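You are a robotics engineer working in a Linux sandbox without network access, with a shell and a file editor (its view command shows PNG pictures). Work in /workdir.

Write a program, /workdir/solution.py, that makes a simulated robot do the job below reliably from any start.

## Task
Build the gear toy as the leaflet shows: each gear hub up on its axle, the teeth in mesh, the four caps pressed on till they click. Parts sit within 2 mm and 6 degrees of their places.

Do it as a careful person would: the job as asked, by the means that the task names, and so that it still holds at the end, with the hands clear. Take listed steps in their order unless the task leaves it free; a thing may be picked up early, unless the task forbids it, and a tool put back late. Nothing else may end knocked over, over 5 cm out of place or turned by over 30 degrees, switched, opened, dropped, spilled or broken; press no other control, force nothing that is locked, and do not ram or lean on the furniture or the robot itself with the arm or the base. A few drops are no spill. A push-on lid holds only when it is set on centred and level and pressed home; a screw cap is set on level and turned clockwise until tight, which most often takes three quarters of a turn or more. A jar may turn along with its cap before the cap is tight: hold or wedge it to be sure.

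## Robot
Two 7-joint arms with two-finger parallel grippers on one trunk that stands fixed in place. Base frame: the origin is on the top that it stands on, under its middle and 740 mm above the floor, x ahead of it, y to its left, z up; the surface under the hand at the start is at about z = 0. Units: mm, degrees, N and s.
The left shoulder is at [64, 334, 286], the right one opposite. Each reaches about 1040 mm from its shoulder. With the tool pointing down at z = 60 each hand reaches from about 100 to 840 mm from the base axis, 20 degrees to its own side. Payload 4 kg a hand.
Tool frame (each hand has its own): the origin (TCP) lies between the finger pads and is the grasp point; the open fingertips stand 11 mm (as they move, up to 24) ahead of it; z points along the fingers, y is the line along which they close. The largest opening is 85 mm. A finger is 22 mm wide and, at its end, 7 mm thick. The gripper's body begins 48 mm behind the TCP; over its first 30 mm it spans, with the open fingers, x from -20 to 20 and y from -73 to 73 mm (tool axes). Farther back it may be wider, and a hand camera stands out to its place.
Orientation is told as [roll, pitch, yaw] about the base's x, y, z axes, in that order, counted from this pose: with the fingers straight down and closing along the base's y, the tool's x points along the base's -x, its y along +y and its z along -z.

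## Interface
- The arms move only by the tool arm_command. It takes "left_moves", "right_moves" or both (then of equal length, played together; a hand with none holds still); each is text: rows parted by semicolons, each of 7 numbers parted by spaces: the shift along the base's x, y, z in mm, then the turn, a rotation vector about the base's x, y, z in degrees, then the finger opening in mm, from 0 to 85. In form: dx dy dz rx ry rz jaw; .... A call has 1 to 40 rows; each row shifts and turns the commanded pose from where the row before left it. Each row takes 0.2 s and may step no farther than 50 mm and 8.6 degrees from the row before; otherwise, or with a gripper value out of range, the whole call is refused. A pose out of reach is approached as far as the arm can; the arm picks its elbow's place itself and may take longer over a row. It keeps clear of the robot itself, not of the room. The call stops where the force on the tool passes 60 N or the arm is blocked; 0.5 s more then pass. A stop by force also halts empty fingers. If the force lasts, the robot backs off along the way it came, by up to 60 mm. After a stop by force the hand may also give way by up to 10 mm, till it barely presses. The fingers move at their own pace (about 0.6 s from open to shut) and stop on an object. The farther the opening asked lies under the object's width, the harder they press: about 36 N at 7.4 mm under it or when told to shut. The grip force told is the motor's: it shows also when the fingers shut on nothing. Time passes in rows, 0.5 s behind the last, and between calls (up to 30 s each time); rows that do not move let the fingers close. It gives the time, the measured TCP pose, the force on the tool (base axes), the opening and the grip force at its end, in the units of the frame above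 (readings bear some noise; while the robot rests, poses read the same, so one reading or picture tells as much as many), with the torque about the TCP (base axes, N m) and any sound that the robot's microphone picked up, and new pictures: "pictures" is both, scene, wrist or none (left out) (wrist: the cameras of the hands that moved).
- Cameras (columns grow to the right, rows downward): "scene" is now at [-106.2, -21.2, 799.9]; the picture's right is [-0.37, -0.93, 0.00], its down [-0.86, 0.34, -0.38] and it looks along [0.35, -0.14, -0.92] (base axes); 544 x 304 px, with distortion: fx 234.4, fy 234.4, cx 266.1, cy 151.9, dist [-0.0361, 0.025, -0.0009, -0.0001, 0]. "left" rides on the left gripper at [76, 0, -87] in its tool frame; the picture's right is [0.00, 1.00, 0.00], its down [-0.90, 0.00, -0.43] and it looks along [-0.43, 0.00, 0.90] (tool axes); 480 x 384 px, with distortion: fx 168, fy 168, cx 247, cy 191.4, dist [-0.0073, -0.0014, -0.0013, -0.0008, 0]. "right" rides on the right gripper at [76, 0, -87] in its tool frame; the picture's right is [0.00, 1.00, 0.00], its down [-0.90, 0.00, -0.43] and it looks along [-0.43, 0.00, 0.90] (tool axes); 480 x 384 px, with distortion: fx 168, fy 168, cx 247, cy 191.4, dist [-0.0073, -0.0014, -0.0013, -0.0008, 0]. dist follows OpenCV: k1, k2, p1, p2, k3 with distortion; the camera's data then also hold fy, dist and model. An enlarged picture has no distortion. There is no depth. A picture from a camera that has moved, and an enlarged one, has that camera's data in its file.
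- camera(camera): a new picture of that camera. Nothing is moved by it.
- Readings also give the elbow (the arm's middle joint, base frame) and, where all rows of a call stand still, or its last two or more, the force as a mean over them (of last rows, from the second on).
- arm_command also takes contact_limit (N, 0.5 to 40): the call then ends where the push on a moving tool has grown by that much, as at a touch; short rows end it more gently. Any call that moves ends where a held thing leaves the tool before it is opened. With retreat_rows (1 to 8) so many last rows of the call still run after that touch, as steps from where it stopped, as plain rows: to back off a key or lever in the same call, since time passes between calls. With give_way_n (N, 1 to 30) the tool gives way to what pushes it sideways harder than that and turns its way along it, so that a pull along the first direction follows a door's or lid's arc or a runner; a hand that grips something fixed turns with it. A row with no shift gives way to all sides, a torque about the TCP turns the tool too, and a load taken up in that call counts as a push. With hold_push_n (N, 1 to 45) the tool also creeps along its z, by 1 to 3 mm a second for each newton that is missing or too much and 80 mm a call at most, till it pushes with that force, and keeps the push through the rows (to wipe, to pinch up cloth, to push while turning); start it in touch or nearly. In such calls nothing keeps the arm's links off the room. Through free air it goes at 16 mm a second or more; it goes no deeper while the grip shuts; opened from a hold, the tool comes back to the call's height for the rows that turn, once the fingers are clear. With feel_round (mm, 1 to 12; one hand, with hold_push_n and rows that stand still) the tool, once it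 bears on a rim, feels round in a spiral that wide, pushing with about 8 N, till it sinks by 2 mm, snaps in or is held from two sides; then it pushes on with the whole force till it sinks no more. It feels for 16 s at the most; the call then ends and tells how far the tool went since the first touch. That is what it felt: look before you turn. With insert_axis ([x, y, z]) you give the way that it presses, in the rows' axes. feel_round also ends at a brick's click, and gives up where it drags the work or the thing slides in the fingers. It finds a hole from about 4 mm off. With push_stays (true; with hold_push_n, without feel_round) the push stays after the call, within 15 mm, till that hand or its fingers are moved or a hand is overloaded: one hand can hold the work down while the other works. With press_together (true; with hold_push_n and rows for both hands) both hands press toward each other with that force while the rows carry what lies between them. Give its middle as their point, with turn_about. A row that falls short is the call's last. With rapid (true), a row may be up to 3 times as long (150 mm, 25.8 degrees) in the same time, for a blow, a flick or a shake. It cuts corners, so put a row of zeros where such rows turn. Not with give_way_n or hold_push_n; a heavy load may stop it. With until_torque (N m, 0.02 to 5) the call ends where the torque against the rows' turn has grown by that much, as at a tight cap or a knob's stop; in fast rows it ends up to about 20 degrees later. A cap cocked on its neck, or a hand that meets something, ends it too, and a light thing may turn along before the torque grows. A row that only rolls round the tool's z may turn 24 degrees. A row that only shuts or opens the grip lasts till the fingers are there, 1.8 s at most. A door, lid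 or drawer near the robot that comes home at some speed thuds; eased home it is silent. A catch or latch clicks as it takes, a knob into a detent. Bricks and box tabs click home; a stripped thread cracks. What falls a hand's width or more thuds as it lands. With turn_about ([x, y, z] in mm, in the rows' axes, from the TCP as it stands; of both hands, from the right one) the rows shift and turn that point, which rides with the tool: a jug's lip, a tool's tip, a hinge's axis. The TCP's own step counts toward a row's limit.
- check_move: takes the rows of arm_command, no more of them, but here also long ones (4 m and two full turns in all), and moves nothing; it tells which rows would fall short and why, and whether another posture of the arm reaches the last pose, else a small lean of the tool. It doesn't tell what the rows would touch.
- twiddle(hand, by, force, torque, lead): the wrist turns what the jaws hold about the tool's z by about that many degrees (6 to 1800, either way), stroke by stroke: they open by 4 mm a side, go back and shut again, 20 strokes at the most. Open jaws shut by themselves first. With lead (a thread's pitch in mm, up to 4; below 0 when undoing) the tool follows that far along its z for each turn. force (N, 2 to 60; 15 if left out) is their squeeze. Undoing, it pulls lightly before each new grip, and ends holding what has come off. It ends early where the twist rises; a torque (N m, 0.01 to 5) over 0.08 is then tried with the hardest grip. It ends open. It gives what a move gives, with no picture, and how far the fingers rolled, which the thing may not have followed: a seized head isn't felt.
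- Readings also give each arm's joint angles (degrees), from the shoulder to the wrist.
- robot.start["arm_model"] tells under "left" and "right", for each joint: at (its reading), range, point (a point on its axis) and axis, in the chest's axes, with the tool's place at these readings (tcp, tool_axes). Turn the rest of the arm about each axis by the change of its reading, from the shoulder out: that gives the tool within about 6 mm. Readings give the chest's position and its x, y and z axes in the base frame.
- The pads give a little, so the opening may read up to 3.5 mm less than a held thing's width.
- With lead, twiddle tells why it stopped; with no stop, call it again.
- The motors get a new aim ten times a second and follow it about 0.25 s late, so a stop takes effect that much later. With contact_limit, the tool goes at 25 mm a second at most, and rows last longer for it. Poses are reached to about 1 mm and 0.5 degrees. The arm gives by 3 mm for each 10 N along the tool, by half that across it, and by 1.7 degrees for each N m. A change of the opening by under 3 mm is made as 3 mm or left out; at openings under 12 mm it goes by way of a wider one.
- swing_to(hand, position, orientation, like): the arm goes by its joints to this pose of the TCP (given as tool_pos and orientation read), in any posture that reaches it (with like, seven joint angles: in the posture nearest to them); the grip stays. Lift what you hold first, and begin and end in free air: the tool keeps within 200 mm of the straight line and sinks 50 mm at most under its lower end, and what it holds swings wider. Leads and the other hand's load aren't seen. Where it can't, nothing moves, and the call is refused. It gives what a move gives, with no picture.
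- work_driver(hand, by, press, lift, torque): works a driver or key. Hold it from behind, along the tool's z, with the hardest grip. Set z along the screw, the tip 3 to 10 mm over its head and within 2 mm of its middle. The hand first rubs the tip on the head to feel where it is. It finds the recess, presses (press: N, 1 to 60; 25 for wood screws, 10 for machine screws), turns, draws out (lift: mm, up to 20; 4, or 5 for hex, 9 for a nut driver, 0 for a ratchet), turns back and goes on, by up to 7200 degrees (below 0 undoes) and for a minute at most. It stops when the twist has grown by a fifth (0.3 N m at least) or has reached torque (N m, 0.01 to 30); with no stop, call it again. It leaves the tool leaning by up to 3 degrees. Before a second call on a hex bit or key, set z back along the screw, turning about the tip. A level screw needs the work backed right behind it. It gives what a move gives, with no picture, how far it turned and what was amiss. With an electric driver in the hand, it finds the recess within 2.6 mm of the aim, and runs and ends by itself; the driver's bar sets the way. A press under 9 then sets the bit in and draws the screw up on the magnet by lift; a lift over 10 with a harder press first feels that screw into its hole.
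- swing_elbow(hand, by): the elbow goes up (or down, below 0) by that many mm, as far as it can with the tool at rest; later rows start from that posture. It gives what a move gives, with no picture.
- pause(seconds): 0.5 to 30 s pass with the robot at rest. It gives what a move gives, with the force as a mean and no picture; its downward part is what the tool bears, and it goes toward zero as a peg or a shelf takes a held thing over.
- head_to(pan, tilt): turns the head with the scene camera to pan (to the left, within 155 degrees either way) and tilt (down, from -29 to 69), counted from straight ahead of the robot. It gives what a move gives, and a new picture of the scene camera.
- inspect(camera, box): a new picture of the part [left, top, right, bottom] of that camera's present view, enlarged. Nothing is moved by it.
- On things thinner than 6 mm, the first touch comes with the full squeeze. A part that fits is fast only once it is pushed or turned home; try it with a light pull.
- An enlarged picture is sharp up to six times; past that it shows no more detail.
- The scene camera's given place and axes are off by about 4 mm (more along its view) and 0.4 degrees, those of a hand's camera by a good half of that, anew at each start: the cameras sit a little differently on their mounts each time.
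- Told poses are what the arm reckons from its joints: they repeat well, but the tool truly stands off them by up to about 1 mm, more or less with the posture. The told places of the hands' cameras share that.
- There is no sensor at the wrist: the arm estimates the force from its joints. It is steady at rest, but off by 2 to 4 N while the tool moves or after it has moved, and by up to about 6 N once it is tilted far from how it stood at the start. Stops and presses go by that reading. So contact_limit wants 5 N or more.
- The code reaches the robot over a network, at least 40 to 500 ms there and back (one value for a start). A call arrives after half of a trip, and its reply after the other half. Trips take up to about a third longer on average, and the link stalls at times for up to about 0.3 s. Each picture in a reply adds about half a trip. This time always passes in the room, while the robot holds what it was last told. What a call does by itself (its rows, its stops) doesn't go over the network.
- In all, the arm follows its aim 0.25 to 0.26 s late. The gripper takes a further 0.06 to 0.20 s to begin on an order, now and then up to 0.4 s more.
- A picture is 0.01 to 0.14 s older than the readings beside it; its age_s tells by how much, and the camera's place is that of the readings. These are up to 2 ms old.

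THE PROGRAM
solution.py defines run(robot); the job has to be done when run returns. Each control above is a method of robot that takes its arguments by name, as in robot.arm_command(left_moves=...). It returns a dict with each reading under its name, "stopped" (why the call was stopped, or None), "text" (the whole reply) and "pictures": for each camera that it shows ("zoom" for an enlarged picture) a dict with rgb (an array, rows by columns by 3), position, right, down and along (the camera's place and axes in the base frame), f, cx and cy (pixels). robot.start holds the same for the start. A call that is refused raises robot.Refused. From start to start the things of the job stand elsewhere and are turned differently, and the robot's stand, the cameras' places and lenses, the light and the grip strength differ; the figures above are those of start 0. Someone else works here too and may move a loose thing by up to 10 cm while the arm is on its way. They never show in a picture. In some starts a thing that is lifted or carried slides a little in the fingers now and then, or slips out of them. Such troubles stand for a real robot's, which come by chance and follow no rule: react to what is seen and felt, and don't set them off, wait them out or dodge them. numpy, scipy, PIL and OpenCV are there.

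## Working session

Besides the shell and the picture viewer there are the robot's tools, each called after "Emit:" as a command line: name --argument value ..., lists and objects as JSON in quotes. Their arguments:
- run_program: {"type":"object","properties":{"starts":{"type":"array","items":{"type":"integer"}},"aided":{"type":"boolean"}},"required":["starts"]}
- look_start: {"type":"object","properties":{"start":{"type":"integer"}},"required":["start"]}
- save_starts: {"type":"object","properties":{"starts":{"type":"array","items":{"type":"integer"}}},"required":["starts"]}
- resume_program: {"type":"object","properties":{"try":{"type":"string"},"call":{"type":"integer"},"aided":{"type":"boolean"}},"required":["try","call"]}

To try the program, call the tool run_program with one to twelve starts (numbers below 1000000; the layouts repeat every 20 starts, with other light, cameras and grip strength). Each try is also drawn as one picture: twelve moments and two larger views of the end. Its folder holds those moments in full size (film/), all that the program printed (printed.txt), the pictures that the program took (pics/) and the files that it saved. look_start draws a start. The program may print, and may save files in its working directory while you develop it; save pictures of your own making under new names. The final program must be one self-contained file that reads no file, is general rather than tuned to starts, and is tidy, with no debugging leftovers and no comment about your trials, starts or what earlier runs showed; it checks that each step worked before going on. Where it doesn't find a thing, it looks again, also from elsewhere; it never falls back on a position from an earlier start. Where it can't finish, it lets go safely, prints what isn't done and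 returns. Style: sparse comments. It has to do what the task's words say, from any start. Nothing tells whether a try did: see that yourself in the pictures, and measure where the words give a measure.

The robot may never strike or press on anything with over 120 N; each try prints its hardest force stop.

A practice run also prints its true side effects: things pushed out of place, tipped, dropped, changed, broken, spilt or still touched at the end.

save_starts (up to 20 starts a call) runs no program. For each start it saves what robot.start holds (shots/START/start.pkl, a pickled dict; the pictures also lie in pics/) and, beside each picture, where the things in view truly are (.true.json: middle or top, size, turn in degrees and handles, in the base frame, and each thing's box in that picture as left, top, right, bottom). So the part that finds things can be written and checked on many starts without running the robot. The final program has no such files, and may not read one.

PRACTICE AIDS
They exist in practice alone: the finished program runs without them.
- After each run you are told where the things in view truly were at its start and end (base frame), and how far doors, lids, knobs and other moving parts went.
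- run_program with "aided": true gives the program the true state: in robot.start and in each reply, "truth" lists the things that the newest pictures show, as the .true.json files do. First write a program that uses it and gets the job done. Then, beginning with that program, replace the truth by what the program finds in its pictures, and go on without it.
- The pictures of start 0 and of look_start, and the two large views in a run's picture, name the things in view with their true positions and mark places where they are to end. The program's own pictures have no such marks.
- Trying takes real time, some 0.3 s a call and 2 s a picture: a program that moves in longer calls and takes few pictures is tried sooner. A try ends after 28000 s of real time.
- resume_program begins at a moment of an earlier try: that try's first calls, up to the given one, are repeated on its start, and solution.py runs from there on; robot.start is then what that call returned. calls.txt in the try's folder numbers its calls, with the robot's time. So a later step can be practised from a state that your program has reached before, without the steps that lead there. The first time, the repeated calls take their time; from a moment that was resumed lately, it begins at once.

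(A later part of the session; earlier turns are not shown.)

```bash
cd /workdir; ls runs | tail -6; for d in runs/010_*; do echo "== $d"; grep -E "^ *!|STOP|REFUSED|heard|posture off|Error|inspect_axle|look_at_load" $d/trace.txt | grep -v -E "contact$" | cut -c1-220; done
```

```text
010_start1
010_start2
010_start3
010_start4
010_start6
010_start7
== runs/010_start1
   posture off [-11.31   0.03 -11.2   -0.2   -0.1   -0.14   0.2 ] [  5.41  -1.03   0.   101.5   -0.    79.54 -89.7 ]
   #55 > look_at_load right = Fit([289.76 148.21 67.30 y-104.3 r[-0.11 -0.1 ]] 1.00 n175) red[0.11 0.49 31.47 y21.4 r0.2]
  #67 > inspect_axle right red = (Fit([296.90 88.61 22.73 y-104.2 r[-0.26 -0.1 ]] 1.00 n225),None)
   #85 > look_at_load left = Fit([323.70 -8.85 67.78 y-178.4 r[-0.01 -0.13]] 0.99 n88) yellow[-0.88 -0.88 31.89 y-80.1 r0.3]
   #113 > look_at_load left = Fit([324.15 -8.87 68.38 y-178.7 r[2.37 0.25]] 0.64 n87) yellow[0.44 -0.86 31.69 y-79.6 r2.6]
  #139 > inspect_axle left yellow = (Fit([315.54 36.37 22.74 y-153.4 r[0.25 0.03]] 1.00 n132),None)
   #153 > look_at_load left = Fit([249.39 269.15 68.38 y-8.3 r[-0.04 -0.22]] 1.00 n144) blue[5.20 -0.82 33.08 y-10.8 r15.9]
   #175 t303.9 arm_command STOP stopped in row 4 (right hand): the held thing left the tool; the commanded pose is now the measured one
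   ! the blue part is not in the fingers
  ! the blue part is not in the fingers
   #200 > look_at_load right = Fit([252.72 -43.89 69.03 y-0.8 r[-0.21  0.16]] 0.99 n158) blue[0.01 0.46 29.86 y62.9 r0.2]
  #211 > inspect_axle right blue = (Fit([279.19 5.24 23.05 y5.1 r[ 0.22 -0.14]] 0.94 n202),None)
   posture off [ 9.59 -0.27  9.5   0.21  0.1   0.04 -0.16] [  5.41  -1.03   0.   101.49  -0.    79.56 -89.74]
   posture off [-10.88   0.13 -10.8   -0.17  -0.01  -0.07  -0.14] [  5.48  -1.03   0.   101.47   0.01  79.57 -89.56]
   #231 > look_at_load left = Fit([287.12 -96.89 67.94 y127.1 r[ 0.1  -0.08]] 0.99 n126) green[-0.10 -0.87 31.86 y-45.6 r0.2]
   #240 > look_at_load left = Fit([296.03 -99.13 68.33 y136.9 r[ 0.19 -0.07]] 0.99 n126) green[-0.02 -0.87 31.76 y-45.5 r0.4]
   #255 > look_at_load left = Fit([400.90 -61.35 68.10 y137.4 r[ 0.27 -0.13]] 0.98 n125) green[0.03 -0.87 31.64 y-45.5 r0.5]
   #275 > look_at_load left = Fit([287.57 -98.64 67.80 y136.2 r[-0.01 -0.14]] 0.98 n123) green[-0.59 -0.87 31.88 y-54.1 r0.1]
   #284 > look_at_load left = Fit([273.63 -0.83 68.38 y-9.4 r[-3.01 -1.23]] 0.45 n121) green[-0.59 -0.87 31.88 y-54.1 r0.1]
   #295 > look_at_load left = Fit([398.86 -61.13 68.82 y-28.4 r[-3.08 -0.78]] 1.00 n122) green[0.03 -0.79 31.38 y-45.2 r3.3]
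   #315 > look_at_load left = Fit([290.10 -98.06 67.73 y137.2 r[-0.1  -0.18]] 0.99 n126) green[-0.18 -0.86 31.79 y-52.6 r0.3]
   #323 > look_at_load left = Fit([290.34 -96.88 68.56 y141.0 r[7.19 0.14]] 0.98 n118) green[1.48 -1.06 31.20 y-56.4 r7.3]
   #338 > look_at_load left = Fit([400.47 -60.37 68.30 y129.2 r[-0.15 -0.68]] 0.99 n120) green[2.99 -0.96 31.05 y-47.5 r6.9]
   #358 > look_at_load left = Fit([287.12 -98.72 68.15 y136.5 r[ 0.02 -0.21]] 0.98 n127) green[-0.28 -0.89 31.82 y-54.1 r0.2]
   #367 > look_at_load left = Fit([288.46 -98.77 68.37 y137.2 r[ 2.15 -0.39]] 0.44 n118) green[-0.28 -0.89 31.82 y-54.1 r0.2]
  #393 > inspect_axle left green = (Fit([295.31 -48.38 22.90 y140.0 r[ 0.28 -0.07]] 1.00 n166),None)
   #411 > look_at_load right = Fit([286.78 55.13 67.98 y2.0 r[0.07 0.  ]] 0.97 n34) cap[-0.27 0.50 26.29 y69.8 r0.3]
  #424 > inspect_axle right red = (Fit([297.81 85.89 22.68 y-105.2 r[ 0.15 -0.28]] 1.00 n221),Fit([297.93 85.82 43.97 y-105.2 r[ 0.15 -0.26]] 1.00 n60))
   posture off [-8.28 -0.07 -8.1   0.03 -0.21 -0.27  0.24] [  5.48  -1.03   0.   101.47   0.01  79.57 -89.74]
   #443 > look_at_load left = Fit([304.99 64.69 68.09 y-43.1 r[0.02 0.05]] 0.64 n36) cap[1.82 -0.74 26.27 y-30.2 r0.2]
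   #453 > look_at_load left = Fit([304.50 65.63 68.59 y-43.0 r[0.12 0.11]] 0.51 n35) cap[1.82 -0.74 26.27 y-30.2 r0.2]
   #463 > look_at_load left = Fit([398.41 29.58 67.36 y-43.0 r[-0.02 -0.03]] 0.94 n36) cap[1.47 -0.70 26.94 y-30.2 r0.1]
   #483 > look_at_load left = Fit([313.18 67.12 67.95 y-42.8 r[-0.12 -0.03]] 0.97 n37) cap[-0.26 -0.83 26.16 y-43.0 r0.0]
  #495 > inspect_axle left yellow = (Fit([314.34 35.75 22.92 y-152.7 r[-0.21  0.04]] 1.00 n134),Fit([314.49 35.63 43.73 y-152.7 r[-0.21  0.07]] 0.98 n60))
   posture off [-9.71  0.14 -9.6  -0.16 -0.1  -0.1  -0.01] [  5.41  -1.04   0.   101.46  -0.    79.6  -89.59]
   #514 > look_at_load right = Fit([264.35 -26.01 67.40 y32.5 r[0.28 0.21]] 1.00 n35) cap[0.81 0.56 25.99 y29.9 r0.0]
  #526 > inspect_axle right blue = (Fit([278.14 4.47 23.33 y4.8 r[ 0.15 -0.25]] 0.97 n207),Fit([278.10 4.09 44.53 y4.8 r[ 0.14 -0.22]] 1.00 n60))
    ! the cap part is not where it was
   ! the cap part is not where it was
  ! the cap part is not where it was
   posture off [-8.08  0.24 -8.   -0.3  -0.11  0.15 -0.04] [  5.48  -1.44   0.    98.2    0.01  83.25 -89.86]
   #557 > look_at_load left = Fit([273.68 -20.78 67.04 y-12.5 r[-0.    0.14]] 0.97 n36) cap[0.39 -0.85 25.71 y-39.8 r0.2]
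  #575 > inspect_axle left green = (Fit([293.81 -47.48 22.59 y140.3 r[-0.16 -0.19]] 1.00 n164),Fit([293.44 -47.51 43.43 y140.3 r[-0.17 -0.18]] 0.97 n60))
== runs/010_start2
   #56 > look_at_load left = Fit([398.02 75.73 67.67 y-176.2 r[-0.08 -0.05]] 0.99 n171) red[0.61 1.00 31.48 y10.5 r0.5]
  #67 > inspect_axle left red = (Fit([340.21 61.41 22.53 y171.5 r[-0.16  0.19]] 1.00 n227),None)
   posture off [11.46 -0.42 11.    0.36  0.3  -0.14 -0.37] [  5.44  -1.48   0.    98.24   0.    83.24 -89.73]
   #86 > look_at_load right = Fit([259.61 -0.25 67.96 y28.0 r[0.25 0.23]] 1.00 n93) yellow[-2.82 -0.16 31.86 y10.4 r0.4]
   #96 > look_at_load right = Fit([258.74 6.90 68.16 y18.4 r[-0.09 -0.05]] 1.00 n93) yellow[-2.81 -0.14 31.74 y10.4 r0.2]
   #105 > look_at_load right = Fit([371.43 -60.10 68.00 y12.5 r[-0.32  0.92]] 0.99 n93) yellow[-3.05 -0.17 31.68 y10.7 r0.6]
   #125 > look_at_load right = Fit([259.82 2.06 68.04 y3.8 r[-0.12 -0.3 ]] 1.00 n98) yellow[-1.01 -0.10 31.30 y31.0 r0.4]
   #133 > look_at_load right = Fit([260.53 2.99 68.87 y5.2 r[-3.67  4.88]] 0.99 n102) yellow[-2.32 -0.13 30.69 y29.5 r5.8]
   #148 > look_at_load right = Fit([371.69 -60.07 68.09 y12.8 r[ 0.04 -0.4 ]] 1.00 n101) yellow[-2.24 -0.13 30.52 y29.4 r5.7]
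   #167 > look_at_load right = Fit([259.81 3.65 67.87 y3.7 r[ 0.01 -0.25]] 1.00 n96) yellow[-1.55 -0.12 31.91 y29.4 r0.4]
   #181 > look_at_load right = Fit([259.11 3.42 70.13 y6.2 r[-3.95  5.8 ]] 1.00 n101) yellow[-3.01 -0.17 30.65 y27.0 r6.7]
   #192 > look_at_load right = Fit([371.93 -59.87 67.77 y12.8 r[-0.29 -0.13]] 1.00 n100) yellow[-3.04 -0.17 30.69 y27.0 r6.8]
   #211 > look_at_load right = Fit([259.76 3.46 67.48 y3.8 r[ 0.   -0.09]] 1.00 n96) yellow[-1.53 -0.20 31.91 y29.7 r0.4]
   #223 > look_at_load right = Fit([260.07 3.01 69.21 y7.5 r[-3.91  5.8 ]] 0.99 n100) yellow[-3.09 -0.17 30.71 y26.0 r6.8]
   #235 > look_at_load right = Fit([371.66 -59.77 68.29 y12.8 r[-0.11  0.03]] 0.99 n101) yellow[-3.08 -0.17 30.63 y25.8 r6.9]
  ! the yellow part does not get onto its axle
   #268 > look_at_load right = Fit([260.17 3.46 66.96 y3.6 r[-0.08 -0.27]] 0.99 n98) yellow[-1.18 -0.14 31.68 y29.7 r0.4]
   #276 > look_at_load right = Fit([260.07 3.16 69.08 y6.2 r[-4.    5.84]] 1.00 n104) yellow[-2.72 -0.15 30.77 y27.1 r6.9]
   #291 > look_at_load right = Fit([371.81 -60.11 68.81 y12.7 r[-0.12  0.08]] 1.00 n100) yellow[-2.75 -0.16 30.67 y26.8 r6.8]
   #310 > look_at_load right = Fit([259.31 2.83 67.32 y3.7 r[-0.02  0.15]] 0.99 n96) yellow[-1.84 -0.11 31.73 y29.2 r0.5]
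   #339 > look_at_load right = Fit([259.65 3.06 69.27 y7.3 r[ 0.95 -1.73]] 0.67 n83) yellow[-3.25 -0.14 30.58 y25.5 r2.5]
   #348 > look_at_load right = Fit([371.69 -59.94 68.70 y22.8 r[0.06 0.26]] 0.99 n85) yellow[-3.14 -0.21 30.22 y11.6 r2.3]
   #368 > look_at_load right = Fit([260.47 3.10 66.82 y3.8 r[-0.11 -0.07]] 0.98 n96) yellow[-1.65 -0.10 31.81 y28.9 r0.3]
  #385 > inspect_axle right yellow = (Fit([299.68 28.37 27.22 y-5.4 r[ 1.16 -1.83]] 1.00 n133),None)
   #400 > look_at_load right = Fit([205.59 69.44 67.64 y-86.2 r[-0.11 -0.06]] 0.99 n162) blue[-1.09 -0.14 31.55 y69.8 r0.4]
   #409 > look_at_load right = Fit([205.92 69.45 68.69 y-86.0 r[0.44 3.36]] 1.00 n162) blue[-1.75 -0.04 31.09 y69.1 r3.0]
   #424 > look_at_load right = Fit([251.12 178.87 68.60 y-86.3 r[0.8  2.09]] 1.00 n163) blue[-2.15 -0.11 30.70 y68.8 r5.2]
   #444 > look_at_load right = Fit([203.76 59.84 67.33 y-71.0 r[-0.11 -0.15]] 0.99 n166) blue[-1.25 -0.17 31.99 y65.0 r0.3]
   #459 > look_at_load right = Fit([207.10 73.88 69.68 y-84.8 r[2.32 6.16]] 0.99 n163) blue[-2.59 -0.15 30.86 y63.7 r6.6]
   #470 > look_at_load right = Fit([251.76 178.89 68.57 y-86.9 r[-0.33 -0.31]] 1.00 n162) blue[-2.53 -0.13 30.85 y63.7 r6.3]
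   #490 > look_at_load right = Fit([203.42 60.02 67.46 y-71.3 r[ 0.02 -0.12]] 0.99 n166) blue[-1.27 -0.17 31.64 y65.3 r0.3]
   #499 > look_at_load right = Fit([207.06 73.58 68.88 y-87.6 r[1.85 5.49]] 0.99 n166) blue[-2.33 -0.17 30.67 y66.7 r5.4]
   #508 > look_at_load right = Fit([251.95 178.95 68.11 y-86.9 r[-0.52 -0.  ]] 0.99 n165) blue[-2.27 -0.15 30.63 y66.7 r5.2]
   #528 > look_at_load right = Fit([204.09 58.95 67.47 y-71.6 r[-0.17 -0.11]] 0.99 n166) blue[-1.30 -0.17 31.71 y66.0 r0.2]
   #542 > look_at_load right = Fit([207.11 72.22 69.29 y-82.8 r[2.02 5.67]] 1.00 n162) blue[-1.88 -0.16 30.88 y62.4 r6.0]
   #551 > look_at_load right = Fit([252.01 179.33 68.16 y-87.0 r[-0.51 -0.34]] 1.00 n161) blue[-1.78 -0.14 30.78 y62.2 r5.7]
  ! the blue part does not get onto its axle
   #582 > look_at_load right = Fit([204.01 65.21 66.92 y-68.0 r[ 0.04 -0.16]] 0.99 n156) blue[-1.81 -0.19 31.73 y56.5 r0.3]
   #596 > look_at_load right = Fit([205.97 67.31 68.03 y-71.2 r[-0.51  0.33]] 0.99 n159) blue[-1.91 -0.14 31.61 y56.4 r0.2]
   #605 > look_at_load right = Fit([252.43 179.11 68.21 y-68.1 r[-0.1  0. ]] 0.99 n160) blue[-1.89 -0.12 31.42 y56.3 r0.4]
   #625 > look_at_load right = Fit([207.79 72.21 67.69 y-108.5 r[-0.29 -0.06]] 1.00 n164) blue[-0.40 -0.15 31.73 y88.3 r0.3]
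   #639 > look_at_load right = Fit([205.47 66.25 68.17 y-101.4 r[-0.17  0.48]] 1.00 n162) blue[-0.51 -0.12 31.58 y88.4 r0.1]
   #649 > look_at_load right = Fit([251.80 178.98 68.03 y-105.9 r[-0.21 -0.07]] 1.00 n163) blue[-0.47 -0.12 31.52 y88.4 r0.1]
   #669 > look_at_load right = Fit([207.15 72.76 68.10 y-85.1 r[ 0.05 -0.21]] 0.99 n161) blue[-1.54 -0.18 31.26 y65.2 r0.3]
   #677 > look_at_load right = Fit([208.53 73.01 67.80 y-86.1 r[-0.06  0.18]] 1.00 n160) blue[-1.57 -0.14 31.16 y65.2 r0.0]
   #689 > look_at_load right = Fit([251.75 179.25 68.26 y-87.0 r[-0.12 -0.09]] 0.99 n160) blue[-1.58 -0.13 31.02 y65.1 r0.2]
   #709 > look_at_load right = Fit([203.57 60.45 67.23 y-67.5 r[-0.13 -0.1 ]] 1.00 n158) blue[-1.64 -0.12 31.18 y61.4 r0.3]
   #717 > look_at_load right = Fit([205.26 62.91 69.30 y-71.1 r[-0.06  0.84]] 0.99 n157) blue[-1.79 -0.11 30.96 y61.2 r0.5]
   #731 > look_at_load right = Fit([251.96 179.43 68.64 y-67.9 r[-0.06  0.13]] 0.99 n158) blue[-1.80 -0.11 30.87 y61.0 r0.7]
  ! the blue part does not get onto its axle
   #763 > look_at_load right = Fit([205.46 64.89 66.34 y-71.6 r[-0.19 -0.08]] 0.99 n161) blue[-1.22 -0.16 32.04 y59.8 r0.2]
   #777 > look_at_load right = Fit([204.62 64.45 69.82 y-68.7 r[0.84 5.26]] 1.00 n158) blue[-2.43 -0.14 30.74 y57.4 r5.4]
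   #786 > look_at_load right = Fit([252.66 179.03 68.17 y-67.9 r[-0.06 -0.46]] 1.00 n158) blue[-2.33 -0.15 30.66 y57.3 r5.1]
   #806 > look_at_load right = Fit([208.55 72.93 67.15 y-107.9 r[-0.   -0.24]] 0.99 n164) blue[-0.42 -0.16 31.60 y87.7 r0.2]
   #820 > look_at_load right = Fit([206.13 67.04 68.16 y-101.5 r[-0.19  0.14]] 1.00 n162) blue[-0.50 -0.15 31.51 y87.7 r0.1]
   #830 > look_at_load right = Fit([251.50 179.02 68.40 y-105.9 r[-0.15  0.06]] 1.00 n159) blue[-0.52 -0.16 31.41 y87.8 r0.2]
   #850 > look_at_load right = Fit([206.82 72.87 67.91 y-85.3 r[-0.15 -0.13]] 1.00 n161) blue[-1.16 -0.16 31.85 y65.9 r0.2]
  #867 > inspect_axle right blue = (Fit([260.37 53.94 22.74 y-86.3 r[-0.2  -0.35]] 0.96 n197),None)
   #886 > look_at_load left = Fit([169.49 1.17 67.24 y49.7 r[-0.13  0.17]] 0.96 n130) green[-0.63 1.03 32.01 y-21.2 r0.1]
  #898 > inspect_axle left green = (Fit([214.94 27.58 22.89 y42.2 r[ 0.03 -0.25]] 1.00 n163),None)
   #913 > look_at_load left = Fit([312.01 67.10 68.08 y48.1 r[-0.19 -0.09]] 1.00 n35) cap[0.71 1.10 26.48 y-60.2 r0.2]
    #920 t1236.2 arm_command  heard: snap
  #925 > inspect_axle left red = (Fit([343.36 61.40 22.75 y174.7 r[-0.09 -0.37]] 0.99 n214),Fit([343.25 61.28 43.85 y174.7 r[-0.09 -0.35]] 1.00 n60))
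   #941 > look_at_load left = Fit([298.21 64.07 67.88 y-87.0 r[-0.    0.27]] 1.00 n36) cap[-0.27 1.13 26.28 y-0.2 r0.1]
   #949 > look_at_load left = Fit([299.04 65.62 67.79 y-86.9 r[0.05 0.2 ]] 0.58 n36) cap[-0.27 1.13 26.28 y-0.2 r0.1]
  #969 > inspect_axle left yellow = (Fit([300.84 32.95 26.77 y-6.4 r[ 1.18 -1.95]] 0.99 n139),Fit([300.65 33.11 46.30 y-6.4 r[ 1.2  -1.95]] 0.97 n60))
   #984 > look_at_load left = Fit([237.22 82.13 67.82 y-56.9 r[-0.03 -0.02]] 1.00 n37) cap[-0.59 1.10 26.45 y9.9 r0.2]
   #998 > look_at_load left = Fit([237.06 84.29 68.99 y-56.4 r[ 0.03 -0.16]] 0.82 n34) cap[-1.75 1.18 26.16 y10.0 r0.4]
  #1014 > inspect_axle left blue = (Fit([258.94 58.40 22.71 y-86.7 r[-0.28 -0.11]] 0.97 n210),Fit([258.77 58.50 43.73 y-86.7 r[-0.26 -0.1 ]] 1.00 n60))
   posture off [-8.98  0.04 -8.8  -0.14 -0.1  -0.1   0.32] [  5.48  -1.04   0.   101.54   0.    79.5  -89.72]
   #1033 > look_at_load right = Fit([206.79 -3.78 67.93 y63.6 r[ 0.01 -0.06]] 0.97 n39) cap[-2.02 -0.15 26.54 y9.8 r0.4]
  #1046 > inspect_axle right green = (Fit([215.89 28.47 23.05 y42.7 r[ 0.23 -0.18]] 1.00 n165),Fit([215.81 28.46 43.98 y42.7 r[ 0.21 -0.18]] 0.98 n60))
== runs/010_start3
   posture off [-10.98   0.15 -10.9   -0.24   0.    -0.02   0.1 ] [  5.48  -1.05   0.   101.44  -0.    79.62 -89.6 ]
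   #53 > look_at_load right = Fit([210.76 -47.38 68.09 y124.4 r[ 0.01 -0.02]] 0.99 n173) red[0.72 -0.40 31.44 y-169.3 r0.2]
  #70 > inspect_axle right red = (Fit([252.96 -89.83 23.09 y122.0 r[-0.16 -0.21]] 1.00 n225),None)
   #88 > look_at_load left = Fit([163.40 -47.79 66.83 y33.3 r[ 0.1  -0.53]] 1.00 n96) yellow[-1.19 -0.16 32.51 y-58.6 r0.8]
   #103 > look_at_load left = Fit([164.40 -49.07 67.77 y34.2 r[-0.14  0.27]] 1.00 n94) yellow[-1.27 -0.09 32.43 y-58.6 r0.5]
   #115 > look_at_load left = Fit([131.12 -120.89 68.16 y47.9 r[-0.    0.33]] 1.00 n94) yellow[-1.47 -0.08 32.59 y-58.6 r0.3]
   #135 > look_at_load left = Fit([162.98 -47.73 67.16 y48.9 r[ 0.33 -0.29]] 1.00 n99) yellow[-1.47 -0.22 32.70 y-74.0 r0.6]
   #147 > look_at_load left = Fit([163.70 -47.93 68.66 y49.9 r[1.86 3.32]] 0.99 n96) yellow[-2.26 -0.23 32.42 y-74.9 r3.0]
   #157 > look_at_load left = Fit([130.97 -121.15 68.73 y48.4 r[0.37 0.89]] 1.00 n96) yellow[-2.28 -0.24 32.01 y-75.4 r4.0]
   #177 > look_at_load left = Fit([163.10 -46.92 66.81 y56.7 r[ 0.05 -0.41]] 1.00 n92) yellow[-2.13 -0.22 31.80 y-82.7 r0.7]
   #186 > look_at_load left = Fit([162.52 -53.46 67.96 y64.1 r[-0.12  0.17]] 1.00 n92) yellow[-2.31 -0.16 32.01 y-82.9 r0.6]
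   #195 > look_at_load left = Fit([131.21 -120.90 68.53 y75.3 r[0.15 0.47]] 1.00 n89) yellow[-2.41 -0.18 32.05 y-82.8 r0.4]
< truncated lines 138-161 >
..._load left = Fit([164.80 -47.07 67.62 y48.5 r[-0.09 -0.28]] 1.00 n96) yellow[-1.14 -0.19 32.40 y-74.5 r0.5]
   #539 > look_at_load left = Fit([164.23 -47.40 69.12 y51.2 r[2.43 3.9 ]] 0.58 n95) yellow[-1.14 -0.19 32.40 y-74.5 r0.5]
   #564 > look_at_load left = Fit([129.32 -120.49 68.22 y56.8 r[1.41 3.89]] 0.56 n98) yellow[-1.14 -0.19 32.40 y-74.5 r0.5]
   #584 > look_at_load left = Fit([162.02 -50.21 67.28 y48.8 r[ 0.27 -0.2 ]] 1.00 n95) yellow[-1.67 -0.27 32.66 y-70.8 r0.5]
   #592 > look_at_load left = Fit([163.65 -51.42 69.01 y49.1 r[0.1  0.52]] 0.99 n99) yellow[-1.68 -0.20 32.53 y-70.9 r0.1]
   #602 > look_at_load left = Fit([131.24 -121.13 68.46 y48.1 r[0.45 0.52]] 1.00 n97) yellow[-1.73 -0.22 32.38 y-70.9 r0.6]
  ! the yellow part does not get onto its axle
   #633 > look_at_load left = Fit([161.11 -53.21 66.09 y49.4 r[ 0.04 -0.11]] 1.00 n95) yellow[-1.42 -0.19 32.73 y-69.5 r0.6]
   #642 > look_at_load left = Fit([163.84 -52.06 68.15 y49.2 r[0.37 0.27]] 1.00 n97) yellow[-1.51 -0.26 32.66 y-69.8 r0.4]
   #652 > look_at_load left = Fit([130.83 -120.94 68.36 y48.9 r[0.58 1.64]] 1.00 n98) yellow[-1.79 -0.23 32.43 y-70.5 r1.2]
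   #672 > look_at_load left = Fit([163.95 -46.81 67.05 y48.5 r[ 0.09 -0.08]] 0.99 n96) yellow[-1.54 -0.27 32.38 y-74.7 r0.4]
   #680 > look_at_load left = Fit([165.13 -48.37 68.59 y48.8 r[0.25 0.08]] 0.99 n96) yellow[-1.57 -0.31 32.42 y-74.6 r0.5]
   #689 > look_at_load left = Fit([131.27 -121.26 68.60 y47.8 r[0.16 0.25]] 0.99 n96) yellow[-1.54 -0.30 32.25 y-74.6 r0.4]
   #709 > look_at_load left = Fit([163.97 -47.70 67.10 y48.5 r[ 0.01 -0.21]] 1.00 n100) yellow[-1.01 -0.18 32.37 y-74.1 r0.5]
   #717 > look_at_load left = Fit([163.73 -48.40 68.30 y38.3 r[1.98 3.5 ]] 0.98 n101) yellow[-1.90 -0.21 31.99 y-63.1 r3.6]
   #732 > look_at_load left = Fit([131.23 -120.92 68.66 y48.2 r[ 0.22 -0.03]] 0.99 n95) yellow[-1.83 -0.23 31.80 y-63.2 r3.7]
   #752 > look_at_load left = Fit([164.14 -47.72 67.07 y48.7 r[ 0.26 -0.14]] 1.00 n101) yellow[-1.33 -0.18 32.91 y-74.3 r0.3]
   #760 > look_at_load left = Fit([164.86 -48.57 68.62 y49.0 r[0.91 1.09]] 1.00 n98) yellow[-1.59 -0.21 32.80 y-74.3 r1.0]
   #770 > look_at_load left = Fit([130.39 -120.51 68.83 y48.0 r[1.34 2.37]] 1.00 n101) yellow[-1.93 -0.20 32.32 y-74.2 r3.5]
  ! the yellow part does not get onto its axle
== runs/010_start4
   posture off [-8.02  0.06 -7.8  -0.18 -0.21 -0.08  0.23] [  5.42  -1.06   0.   101.48   0.01  79.58 -89.83]
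   #57 > look_at_load right = Fit([447.48 81.75 67.85 y179.0 r[ 0.04 -0.11]] 1.00 n173) red[1.26 0.34 31.04 y10.2 r0.1]
   ! the board is not where it was
  ! the board is not where it was
  #63 > look_at_load right = Fit([430.09 209.67 68.07 y178.9 r[ 0.05 -0.14]] 1.00 n174) red[1.27 0.35 31.03 y10.3 r0.1]
   #95 > look_at_load left = Fit([329.07 82.19 69.05 y179.5 r[0.02 0.03]] 0.99 n176) red[-1.53 -0.92 31.34 y170.0 r0.2]
   #109 > look_at_load left = Fit([331.76 79.54 68.12 y179.9 r[ 0.39 -0.09]] 0.99 n177) red[-1.58 -1.00 31.25 y169.5 r0.2]
   #118 > look_at_load left = Fit([400.83 -61.98 68.10 y179.4 r[-0.03 -0.09]] 0.99 n175) red[-1.58 -1.03 31.10 y169.0 r0.3]
   #137 > look_at_load left = Fit([331.44 81.34 67.81 y179.4 r[0.25 0.07]] 0.98 n175) red[-1.31 -0.94 31.36 y169.2 r0.4]
   #146 > look_at_load left = Fit([331.93 80.44 67.99 y-179.8 r[0.69 0.24]] 1.00 n176) red[-1.48 -1.01 31.25 y168.3 r0.2]
   #159 > look_at_load left = Fit([400.70 -61.70 67.87 y179.2 r[ 0.08 -0.06]] 0.99 n176) red[-1.45 -1.03 31.07 y167.9 r0.3]
   #178 > look_at_load left = Fit([330.81 80.74 67.67 y179.2 r[0.18 0.05]] 0.99 n175) red[-1.64 -0.98 31.39 y169.7 r0.4]
   #189 > look_at_load left = Fit([332.44 79.61 67.82 y179.6 r[ 0.28 -0.04]] 0.98 n177) red[-1.70 -1.02 31.33 y169.3 r0.4]
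   #198 > look_at_load left = Fit([400.52 -62.33 67.99 y178.5 r[-0.08 -0.05]] 0.99 n177) red[-1.68 -1.03 31.19 y168.9 r0.4]
   #217 > look_at_load left = Fit([331.69 81.43 68.23 y179.2 r[ 0.12 -0.1 ]] 1.00 n175) red[-1.48 -1.00 31.67 y169.1 r0.3]
   #232 > look_at_load left = Fit([332.45 80.11 67.57 y179.6 r[ 0.17 -0.13]] 0.99 n175) red[-1.48 -1.01 31.54 y168.7 r0.4]
   #241 > look_at_load left = Fit([400.36 -62.02 68.20 y179.6 r[-0.12 -0.06]] 0.99 n176) red[-1.47 -1.02 31.41 y168.2 r0.4]
  ! the red part does not get onto its axle
   #274 > look_at_load right = Fit([329.95 62.01 69.79 y179.4 r[-0.03 -0.33]] 1.00 n175) red[1.17 0.36 31.56 y-169.9 r0.1]
  #286 > inspect_axle right red = (Fit([389.42 71.93 22.71 y177.1 r[ 0.03 -0.34]] 1.00 n223),None)
   #300 > look_at_load right = Fit([219.64 -269.75 67.78 y-10.8 r[-0.06 -0.37]] 1.00 n113) yellow[9.44 0.36 32.73 y11.5 r24.2]
   #324 > look_at_load left = Fit([303.74 19.55 67.40 y88.9 r[-0.02 -0.2 ]] 0.97 n90) yellow[-1.74 -0.97 31.54 y-59.8 r0.4]
   #333 > look_at_load left = Fit([306.23 18.08 67.74 y89.0 r[ 0.14 -0.03]] 0.96 n90) yellow[-1.71 -1.00 31.45 y-59.8 r0.4]
   #342 > look_at_load left = Fit([341.55 -61.37 67.64 y103.0 r[0.13 0.03]] 0.97 n90) yellow[-1.71 -1.02 31.42 y-59.9 r0.6]
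   #362 > look_at_load left = Fit([302.08 21.07 67.43 y74.2 r[-0.05 -0.24]] 0.98 n92) yellow[-1.33 -1.03 31.28 y-49.7 r0.4]
   #370 > look_at_load left = Fit([303.74 21.41 68.27 y83.5 r[0.24 0.09]] 0.97 n90) yellow[-1.32 -1.08 31.09 y-58.9 r0.6]
   #379 > look_at_load left = Fit([341.26 -61.84 67.19 y75.3 r[ 0.01 -0.25]] 0.99 n94) yellow[-1.33 -1.05 31.08 y-58.9 r0.5]
   #399 > look_at_load left = Fit([303.22 18.80 67.44 y74.2 r[-0.26 -0.25]] 1.00 n92) yellow[-1.61 -0.97 31.60 y-46.2 r0.3]
   #407 > look_at_load left = Fit([304.92 20.04 68.39 y74.3 r[ 0.3  -0.02]] 0.99 n92) yellow[-1.63 -1.03 31.54 y-46.2 r0.4]
   #416 > look_at_load left = Fit([340.93 -61.60 68.05 y75.4 r[-0.05 -0.02]] 0.97 n92) yellow[-1.57 -1.02 31.40 y-46.3 r0.4]
  ! the yellow part does not get onto its axle
   #449 > look_at_load right = Fit([304.49 18.38 69.61 y-15.9 r[ 0.15 -0.11]] 1.00 n95) yellow[1.09 0.39 31.41 y49.9 r0.3]
  #460 > inspect_axle right yellow = (Fit([343.11 44.15 22.67 y-8.4 r[ 0.17 -0.34]] 1.00 n134),None)
    #474 t813.8 swing_to STOP stopped (right hand): the held thing left the tool; the commanded pose is now the measured one
   posture off [  3.26  10.54  -1.2  -22.33   1.03  11.74  78.48] [ 65.24  35.36   0.    99.03  -0.03  45.46 -90.78]
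    ! the blue part is not in the fingers
   ! the blue part is not in the fingers
  ! the blue part is not in the fingers
== runs/010_start6
   #53 > look_at_load right = Fit([246.35 -26.85 67.52 y-8.5 r[0.07 0.11]] 0.99 n176) red[0.72 -0.49 31.35 y-170.3 r0.2]
  #64 > inspect_axle right red = (Fit([187.48 -28.05 22.81 y-21.2 r[0.13 0.22]] 1.00 n223),None)
   #79 > look_at_load right = Fit([278.81 10.02 67.53 y174.6 r[ 0.33 -0.37]] 1.00 n94) yellow[0.37 -0.45 31.42 y26.3 r0.3]
  #90 > inspect_axle right yellow = (Fit([234.95 -5.87 22.89 y-176.8 r[0.04 0.24]] 1.00 n135),None)
   #111 > look_at_load left = Fit([320.27 -57.61 73.20 y175.5 r[-1.71  4.36]] 0.35 n153) blue[-0.29 0.00 31.38 y-10.4 r0.2]
   #123 > look_at_load left = Fit([327.04 -57.51 68.40 y-179.5 r[0.39 0.79]] 0.71 n153) blue[-2.11 -0.57 31.53 y-18.8 r1.2]
  #138 > inspect_axle left blue = (Fit([272.20 -39.34 23.33 y-179.9 r[0.12 0.26]] 0.99 n196),None)
   #153 > look_at_load left = Fit([368.70 3.27 67.62 y-107.4 r[-0.01 -0.02]] 1.00 n122) green[-2.07 -0.59 31.77 y-46.2 r0.2]
  #164 > inspect_axle left green = (Fit([321.38 -19.21 23.00 y-110.8 r[-0.1   0.16]] 1.00 n164),None)
   posture off [ 8.56 -0.33  8.2   0.29  0.3  -0.06 -0.17] [  5.44  -1.47   0.    98.21  -0.    83.26 -89.73]
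   #183 > look_at_load right = Fit([159.88 -12.89 67.87 y-37.9 r[0.03 0.2 ]] 0.87 n39) cap[1.80 -0.42 25.50 y10.3 r0.1]
  #201 > inspect_axle right red = (Fit([186.68 -28.65 22.88 y-20.9 r[-0.12 -0.3 ]] 1.00 n224),Fit([186.45 -28.66 44.20 y-20.9 r[-0.09 -0.3 ]] 1.00 n60))
   #220 > look_at_load left = Fit([237.26 26.73 67.56 y-82.6 r[0.18 0.16]] 1.00 n38) cap[-2.03 -0.54 26.42 y-10.0 r0.1]
    #229 t413.4 arm_command  heard: snap
  #234 > inspect_axle left yellow = (Fit([235.66 -5.98 23.27 y-176.3 r[-0.29 -0.09]] 1.00 n135),Fit([235.77 -5.81 44.03 y-176.3 r[-0.28 -0.09]] 1.00 n60))
   posture off [-8.96  0.14 -9.   -0.04 -0.   -0.1  -0.07] [  5.46  -1.04   0.   101.44   0.    79.6  -89.53]
   #254 > look_at_load right = Fit([279.38 -270.82 67.80 y-0.0 r[-0.03  0.04]] 0.81 n37) cap[2.66 -0.42 26.49 y-10.0 r7.7]
   #278 > look_at_load left = Fit([257.38 -10.69 67.84 y6.9 r[0.03 0.2 ]] 0.97 n35) cap[-1.71 -0.58 26.85 y-70.3 r0.1]
  #290 > inspect_axle left blue = (Fit([271.29 -38.60 23.34 y-179.7 r[-0.13 -0.2 ]] 0.99 n206),Fit([271.07 -38.74 43.92 y-179.7 r[-0.12 -0.2 ]] 1.00 n60))
   #305 > look_at_load left = Fit([300.17 7.49 67.84 y-52.9 r[ 0.22 -0.06]] 1.00 n35) cap[-1.78 -0.57 25.94 y0.0 r0.2]
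  #318 > inspect_axle left green = (Fit([319.69 -18.47 23.07 y-110.3 r[-0.18 -0.14]] 1.00 n165),Fit([319.70 -18.49 43.72 y-110.3 r[-0.17 -0.15]] 0.97 n60))
== runs/010_start7
   posture off [ 8.68 -0.46  8.2   0.52  0.4  -0.26 -0.36] [  5.42  -1.44   0.    98.18   0.    83.26 -89.74]
   #53 > look_at_load right = Fit([370.52 102.05 67.31 y-91.8 r[ 0.17 -0.02]] 0.99 n174) red[-1.27 -1.09 32.00 y-169.9 r0.2]
  #64 > inspect_axle right red = (Fit([362.50 163.05 22.54 y-94.3 r[ 0.25 -0.04]] 1.00 n218),None)
   #79 > look_at_load right = Fit([408.12 74.28 67.43 y104.7 r[ 0.03 -0.41]] 0.61 n92) yellow[-0.75 -0.96 31.78 y8.6 r0.4]
   #103 > look_at_load right = Fit([419.04 80.59 67.70 y120.0 r[1.17 1.21]] 0.59 n91) yellow[-0.75 -0.96 31.78 y8.6 r0.4]
  #129 > inspect_axle right yellow = (Fit([391.36 117.91 22.98 y118.9 r[0.21 0.06]] 1.00 n133),None)
   #144 > look_at_load right = Fit([342.46 27.20 67.78 y-2.1 r[ 0.04 -0.23]] 0.99 n159) blue[0.02 -1.06 31.78 y70.5 r0.4]
   #152 > look_at_load right = Fit([342.73 26.90 68.46 y-1.7 r[-0.27 -0.01]] 0.99 n159) blue[0.01 -1.06 31.72 y70.6 r0.4]
  #163 > inspect_axle right blue = (Fit([363.90 78.68 22.82 y-11.1 r[ 0.19 -0.17]] 0.99 n201),None)
   #181 > look_at_load left = Fit([403.72 -15.74 67.88 y118.8 r[0.09 0.05]] 0.99 n131) green[-2.24 0.55 31.71 y-11.3 r0.4]
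   #195 > look_at_load left = Fit([403.77 -15.27 68.73 y119.8 r[-0.27 -0.09]] 0.99 n129) green[-2.32 0.57 31.68 y-11.9 r0.3]
  #226 > inspect_axle left green = (Fit([388.23 32.40 22.92 y138.2 r[0.18 0.09]] 1.00 n166),None)
   ! the cap part is not where it was
  ! the cap part is not where it was
   #261 > look_at_load left = Fit([367.02 195.50 68.69 y88.7 r[0.11 0.01]] 0.80 n41) cap[-0.08 0.37 25.47 y-179.9 r0.2]
   #275 > look_at_load left = Fit([369.89 196.11 67.63 y89.2 r[-0.21 -0.01]] 0.69 n42) cap[-0.31 0.49 25.75 y-179.9 r0.2]
   #287 > look_at_load left = Fit([371.77 269.93 67.78 y89.1 r[0.03 0.03]] 0.78 n41) cap[-0.49 0.52 25.79 y-179.9 r0.2]
   #307 > look_at_load left = Fit([366.86 198.31 67.63 y-76.0 r[ 0.07 -0.22]] 0.90 n42) cap[-2.18 0.46 26.61 y-10.8 r0.2]
   #321 > look_at_load left = Fit([369.21 133.64 68.30 y103.8 r[ 0.02 -0.19]] 0.87 n39) cap[-2.24 0.59 26.51 y-10.8 r0.2]
   #331 > look_at_load left = Fit([370.01 271.63 67.99 y103.8 r[ 0.11 -0.25]] 0.92 n36) cap[-2.47 0.56 26.70 y-10.8 r0.3]
   #351 > look_at_load left = Fit([370.33 197.51 67.76 y-90.9 r[ 0.18 -0.01]] 0.95 n40) cap[-2.09 0.51 26.54 y-6.3 r0.2]
   #360 > look_at_load left = Fit([363.21 134.05 67.74 y88.9 r[ 0.01 -0.23]] 1.00 n37) cap[-2.12 0.65 26.48 y-6.3 r0.3]
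   #369 > look_at_load left = Fit([369.75 272.23 68.10 y88.9 r[-0.01 -0.31]] 0.97 n37) cap[-2.17 0.63 26.50 y-6.3 r0.4]
   #389 > look_at_load left = Fit([364.34 197.42 67.96 y-75.9 r[-0.05  0.12]] 0.93 n42) cap[-2.21 0.46 27.07 y-11.1 r0.2]
   #404 > look_at_load left = Fit([368.51 133.82 67.80 y104.2 r[-0.01 -0.03]] 0.97 n37) cap[-2.17 0.61 26.95 y-11.1 r0.2]
   #418 > look_at_load left = Fit([369.73 272.21 68.59 y104.2 r[-0.01 -0.05]] 0.92 n37) cap[-2.12 0.62 26.84 y-11.2 r0.2]
  ! the cap part does not get onto its axle
   #451 > look_at_load left = Fit([371.29 196.57 68.60 y-76.1 r[ 0.15 -0.22]] 0.83 n42) cap[-1.22 0.13 25.62 y-20.2 r0.2]
   #466 > look_at_load left = Fit([364.71 133.47 67.66 y104.0 r[-0.14  0.03]] 0.87 n39) cap[-1.56 0.62 25.77 y-20.3 r0.3]
  #479 > inspect_axle left red = (Fit([364.87 164.74 22.90 y-98.5 r[ 0.12 -0.19]] 1.00 n220),Fit([365.05 164.65 44.23 y-98.5 r[ 0.12 -0.18]] 1.00 n60))
   #493 > look_at_load left = Fit([220.84 272.07 68.22 y-0.0 r[-0.01 -0.03]] 0.81 n42) cap[1.56 0.23 29.97 y-10.3 r16.1]
   #517 > look_at_load right = Fit([361.25 114.83 68.13 y-75.8 r[ 0.08 -0.14]] 0.82 n40) cap[0.09 -0.96 26.05 y80.0 r0.3]
   #528 > look_at_load right = Fit([360.18 115.23 67.94 y-76.4 r[ 0.05 -0.07]] 0.80 n40) cap[-0.02 -1.02 26.05 y80.0 r0.2]
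   #539 > look_at_load right = Fit([250.53 117.96 68.14 y-76.4 r[ 0.07 -0.13]] 0.89 n38) cap[-0.01 -0.97 26.10 y80.0 r0.1]
   #562 > look_at_load left = Fit([377.81 148.87 68.20 y-16.3 r[0.22 0.06]] 0.91 n43) cap[-1.28 0.49 26.45 y-46.4 r0.3]
   #575 > look_at_load left = Fit([362.78 122.35 68.35 y44.1 r[-0.23  0.12]] 0.82 n39) cap[-1.20 0.63 26.25 y-46.4 r0.4]
   #584 > look_at_load left = Fit([252.20 121.64 68.03 y44.1 r[-0.27  0.14]] 0.82 n40) cap[-1.29 0.62 26.17 y-46.5 r0.5]
   #604 > look_at_load left = Fit([377.94 150.05 68.23 y-15.8 r[-0.11  0.05]] 0.76 n41) cap[-1.51 0.47 26.68 y-45.8 r0.2]
   #614 > look_at_load left = Fit([364.62 131.06 67.62 y29.1 r[-0.04  0.1 ]] 0.74 n43) cap[-1.61 0.57 26.74 y-45.8 r0.3]
   #623 > look_at_load left = Fit([252.59 122.00 68.04 y29.1 r[-0.12  0.18]] 0.81 n42) cap[-1.79 0.59 26.75 y-45.8 r0.4]
  ! the cap part does not get onto its axle
   #654 > look_at_load left = Fit([360.27 123.48 68.73 y43.8 r[-0.08 -0.16]] 0.90 n42) cap[-1.32 0.44 26.87 y-50.0 r0.1]
   #662 > look_at_load left = Fit([361.67 125.25 67.97 y44.3 r[-0.11 -0.15]] 1.00 n40) cap[-1.60 0.53 26.99 y-50.0 r0.1]
   #677 > look_at_load left = Fit([252.14 121.71 67.54 y44.4 r[-0.16 -0.13]] 0.95 n43) cap[-1.80 0.57 27.25 y-50.0 r0.2]
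   #697 > look_at_load left = Fit([378.11 149.72 68.28 y-15.7 r[-0.09  0.05]] 0.90 n41) cap[-1.39 0.45 25.88 y-45.4 r0.1]
   #706 > look_at_load left = Fit([363.97 130.67 67.63 y28.9 r[-0.12  0.02]] 0.95 n41) cap[-1.75 0.53 26.31 y-45.4 r0.1]
   #715 > look_at_load left = Fit([252.43 121.32 67.58 y28.9 r[-0.16  0.01]] 0.93 n43) cap[-1.88 0.56 26.46 y-45.4 r0.1]
   #735 > look_at_load left = Fit([360.99 125.37 68.54 y43.9 r[0.02 0.1 ]] 0.95 n42) cap[-1.76 0.48 26.68 y-51.0 r0.2]
   #743 > look_at_load left = Fit([361.35 125.71 68.39 y43.9 r[-0.04  0.11]] 1.00 n41) cap[-1.93 0.53 26.80 y-51.0 r0.2]
   #753 > look_at_load left = Fit([251.93 121.64 67.78 y43.8 r[-0.07  0.13]] 1.00 n42) cap[-1.97 0.54 26.86 y-50.9 r0.3]
   #773 > look_at_load left = Fit([360.83 122.74 67.70 y44.2 r[ 0.03 -0.01]] 1.00 n41) cap[-1.55 0.50 26.84 y-46.1 r0.3]
   #782 > look_at_load left = Fit([363.26 130.70 67.81 y29.3 r[ 0.05 -0.08]] 0.98 n41) cap[-1.60 0.54 26.91 y-46.2 r0.4]
   #795 > look_at_load left = Fit([252.14 121.36 68.03 y29.4 r[-0.02 -0.08]] 0.95 n43) cap[-1.78 0.56 26.96 y-46.2 r0.4]
  ! the cap part does not get onto its axle
```

```bash
cd /workdir && grep -E "< calibrate" runs/010_*/trace.txt | cut -c1-100; awk '/#86 >|#87 >|#88 >/{f=1} f{print; if(++n>24) exit}' runs/010_start3/trace.txt | cut -c1-200; echo; awk '/#94 >|#95 >/{f=1} f{print; if(++n>20) exit}' runs/010_start4/trace.txt | cut -c1-200;  awk '/#171 >|#170 >|#172 >/{f=1} f{print; if(++n>14) exit}' runs/010_start1/trace.txt | cut -c1-200
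```

```text
runs/010_start1/trace.txt:  < calibrate  [ 1.85 -0.16  1.69] [ 0.16  0.01 -0.07]
runs/010_start1/trace.txt:  < calibrate  [ 2.12  1.06 -1.82] [0.09 0.21 0.04]
runs/010_start2/trace.txt:  < calibrate  [2.22 2.09 2.18] [0.19 0.22 0.03]
runs/010_start2/trace.txt:  < calibrate  [-1.34  2.13 -7.  ] [ 0.2  -0.04 -0.02]
runs/010_start3/trace.txt:  < calibrate  [2.62 0.71 2.57] [ 0.41 -0.03 -0.06]
runs/010_start3/trace.txt:  < calibrate  [ 1.74 -0.52 -3.65] [ 0.12  0.03 -0.06]
runs/010_start4/trace.txt:  < calibrate  [-3.31 -0.96  0.39] [ 0.02 -0.05 -0.05]
runs/010_start4/trace.txt:  < calibrate  [ 1.55  2.27 -1.16] [0.18 0.02 0.05]
runs/010_start6/trace.txt:  < calibrate  [-1.75 -0.61  3.18] [ 0.02 -0.06  0.03]
runs/010_start6/trace.txt:  < calibrate  [ 0.22  4.62 -4.08] [0.17 0.19 0.08]
runs/010_start7/trace.txt:  < calibrate  [-2.5   2.11  0.42] [0.1  0.02 0.07]
runs/010_start7/trace.txt:  < calibrate  [-0.57 -0.17 -1.79] [0.18 0.03 0.01]
  #86 > aim_at_axle left yellow
   #86 > travel left [163.78 -48.10 99.66 y-25.4 r0.3] 
   #88 > look_at_load left = Fit([163.40 -47.79 66.83 y33.3 r[ 0.1  -0.53]] 1.00 n96) yellow[-1.19 -0.16 32.51 y-58.6 r0.8]
   #89 > look_at_board left (arr,arr) = Fit([215.15 -41.54 0.64 y124.2 r[ 0.02 -0.06]] 0.89 n222)
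   #91 > meshing_yaw view [215.13 -41.58 0.39 y124.1 r[-0.01 -0.21]] yellow = 380.16
  < aim_at_axle = [205.53 -67.04 22.36 y20.2 r[0. 0.]]
  #91 > thread left [205.53 -67.04 22.36 y20.2 r[0. 0.]]
   #99 > lower left [205.53 -67.04 22.36 y20.2 r[0. 0.]] 24.64
    #100 t221.4 arm_command STOP stopped in row 3 (left hand): contact
   < lower = 29.44 F[-1.2  1.4  1.5] [207.30 -68.10 84.30 y-38.5 r0.6]
  < thread = False
  #101 > aim_at_axle left yellow
   #101 > travel left [164.87 -48.58 100.50 y-24.4 r0.8] 
   #103 > look_at_load left = Fit([164.40 -49.07 67.77 y34.2 r[-0.14  0.27]] 1.00 n94) yellow[-1.27 -0.09 32.43 y-58.6 r0.5]
   #104 > look_at_board left (arr,arr) = Fit([215.03 -41.64 0.62 y124.1 r[ 0.   -0.07]] 0.91 n220)
   #106 > meshing_yaw view [214.99 -41.69 0.36 y124.1 r[-0.04 -0.21]] yellow = 380.13
  < aim_at_axle = [205.39 -67.14 22.34 y47.8 r[0. 0.]]
  #106 > thread left [205.39 -67.14 22.34 y47.8 r[0. 0.]]
   #111 > lower left [205.39 -67.14 22.34 y47.8 r[0. 0.]] 24.66
    #112 t238.0 arm_command STOP stopped in row 3 (left hand): contact
   < lower = 29.34 F[-0.3  1.7  0.8] [207.10 -67.50 84.10 y-10.8 r0.5]
  < thread = False
  #113 > set_down left yellow
   #113 > free_spot left yellow = [130.00 -120.00 0.00 y47.8 r[0. 0.]]
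   #113 > travel left [131.48 -120.46 100.42 y-10.8 r0.5] 

   #95 > look_at_load left = Fit([329.07 82.19 69.05 y179.5 r[0.02 0.03]] 0.99 n176) red[-1.53 -0.92 31.34 y170.0 r0.2]
   #96 > look_at_board left (arr,arr,arr) = Fit([329.71 65.37 0.11 y179.1 r[-0.1   0.02]] 0.99 n164)
  < aim_at_axle = [390.10 70.37 23.10 y179.1 r[0. 0.]]
  #98 > thread left [390.10 70.37 23.10 y179.1 r[0. 0.]]
   #106 > lower left [390.10 70.37 23.10 y179.1 r[0. 0.]] 23.90
    #107 t230.6 arm_command STOP stopped in row 4 (left hand): contact
   < lower = 29.27 F[-1.6  0.8  1.4] [391.00 69.40 83.70 y-10.6 r0.4]
  < thread = False
  #108 > aim_at_axle left red
   #108 > travel left [332.75 80.33 99.33 y-10.8 r0.2] 
   #109 > look_at_load left = Fit([331.76 79.54 68.12 y179.9 r[ 0.39 -0.09]] 0.99 n177) red[-1.58 -1.00 31.25 y169.5 r0.2]
   #110 > look_at_board left (arr,arr,arr) = Fit([329.80 65.30 0.19 y179.2 r[-0.08  0.03]] 0.94 n144)
  < aim_at_axle = [390.36 70.23 24.18 y178.8 r[0. 0.]]
  #112 > thread left [390.36 70.23 24.18 y178.8 r[0. 0.]]
   #114 > lower left [390.36 70.23 24.18 y178.8 r[0. 0.]] 22.82
    #115 t241.5 arm_command STOP stopped in row 3 (left hand): contact
   < lower = 28.17 F[-0.4  1.5  3.2] [391.80 68.80 83.60 y-11.6 r0.3]
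  < thread = False
  #116 > set_down left red
   #116 > free_spot left red = [400.00 -60.00 0.00 y178.9 r[0. 0.]]
   #116 > travel left [401.37 -61.22 99.25 y-11.6 r0.2] 
   #172 > measure right blue[249.01 269.80 1.17 y-9.1 r[ 0.19 -0.09]] (view) = Fit([249.02 269.32 0.55 y-9.2 r[ 0.15 -0.05]] 1.00 n174)
   #175 t303.9 arm_command STOP stopped in row 4 (right hand): the held thing left the tool; the commanded pose is now the measured one
   ! the blue part is not in the fingers
  ! the blue part is not in the fingers
 #176 > survey
  #177 > travel right [403.94 -570.70 340.00 y-125.0 r0.0] 
  #180 > scene_leaflet = [532.00 45.00 0.00 y0.0 r[0. 0.]]
  #181 > scene_board = [289.98 27.19 -0.39 y-103.0 r[-0.01 -0.01]]
  #186 > take_stock (view,view,view,view)  blue[248.25 270.16 0.71 y7.9 r[ 0.01 -0.01]] green[481.07 184.11 0.54 y7.0 r[-0.01 -0.01]] cap[299.68 -187.09 -0.44 y0.0 r[-0.   -0.01]] cap[481.90 39.37 -0.
 #186 > fit_part blue blue
  #186 > pick blue[248.25 270.16 0.71 y7.9 r[ 0.01 -0.01]] blue
   #186 > travel right [248.25 270.15 122.71 y67.9 r0.0] 
   #189 > spot right blue[248.25 270.16 0.71 y7.9 r[ 0.01 -0.01]] 110 = blue[249.06 271.73 2.24 y7.7 r[ 0.   -0.01]]
   #192 > measure right blue[249.06 271.73 2.24 y7.7 r[ 0.   -0.01]] () = Fit([248.98 270.99 1.30 y7.7 r[ 0.18 -0.09]] 1.00 n230)
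   #195 > measure right blue[248.98 270.99 1.30 y7.7 r[ 0.18 -0.09]] (view) = Fit([248.78 270.75 0.70 y7.7 r[ 0.15 -0.09]] 1.00 n175)
```

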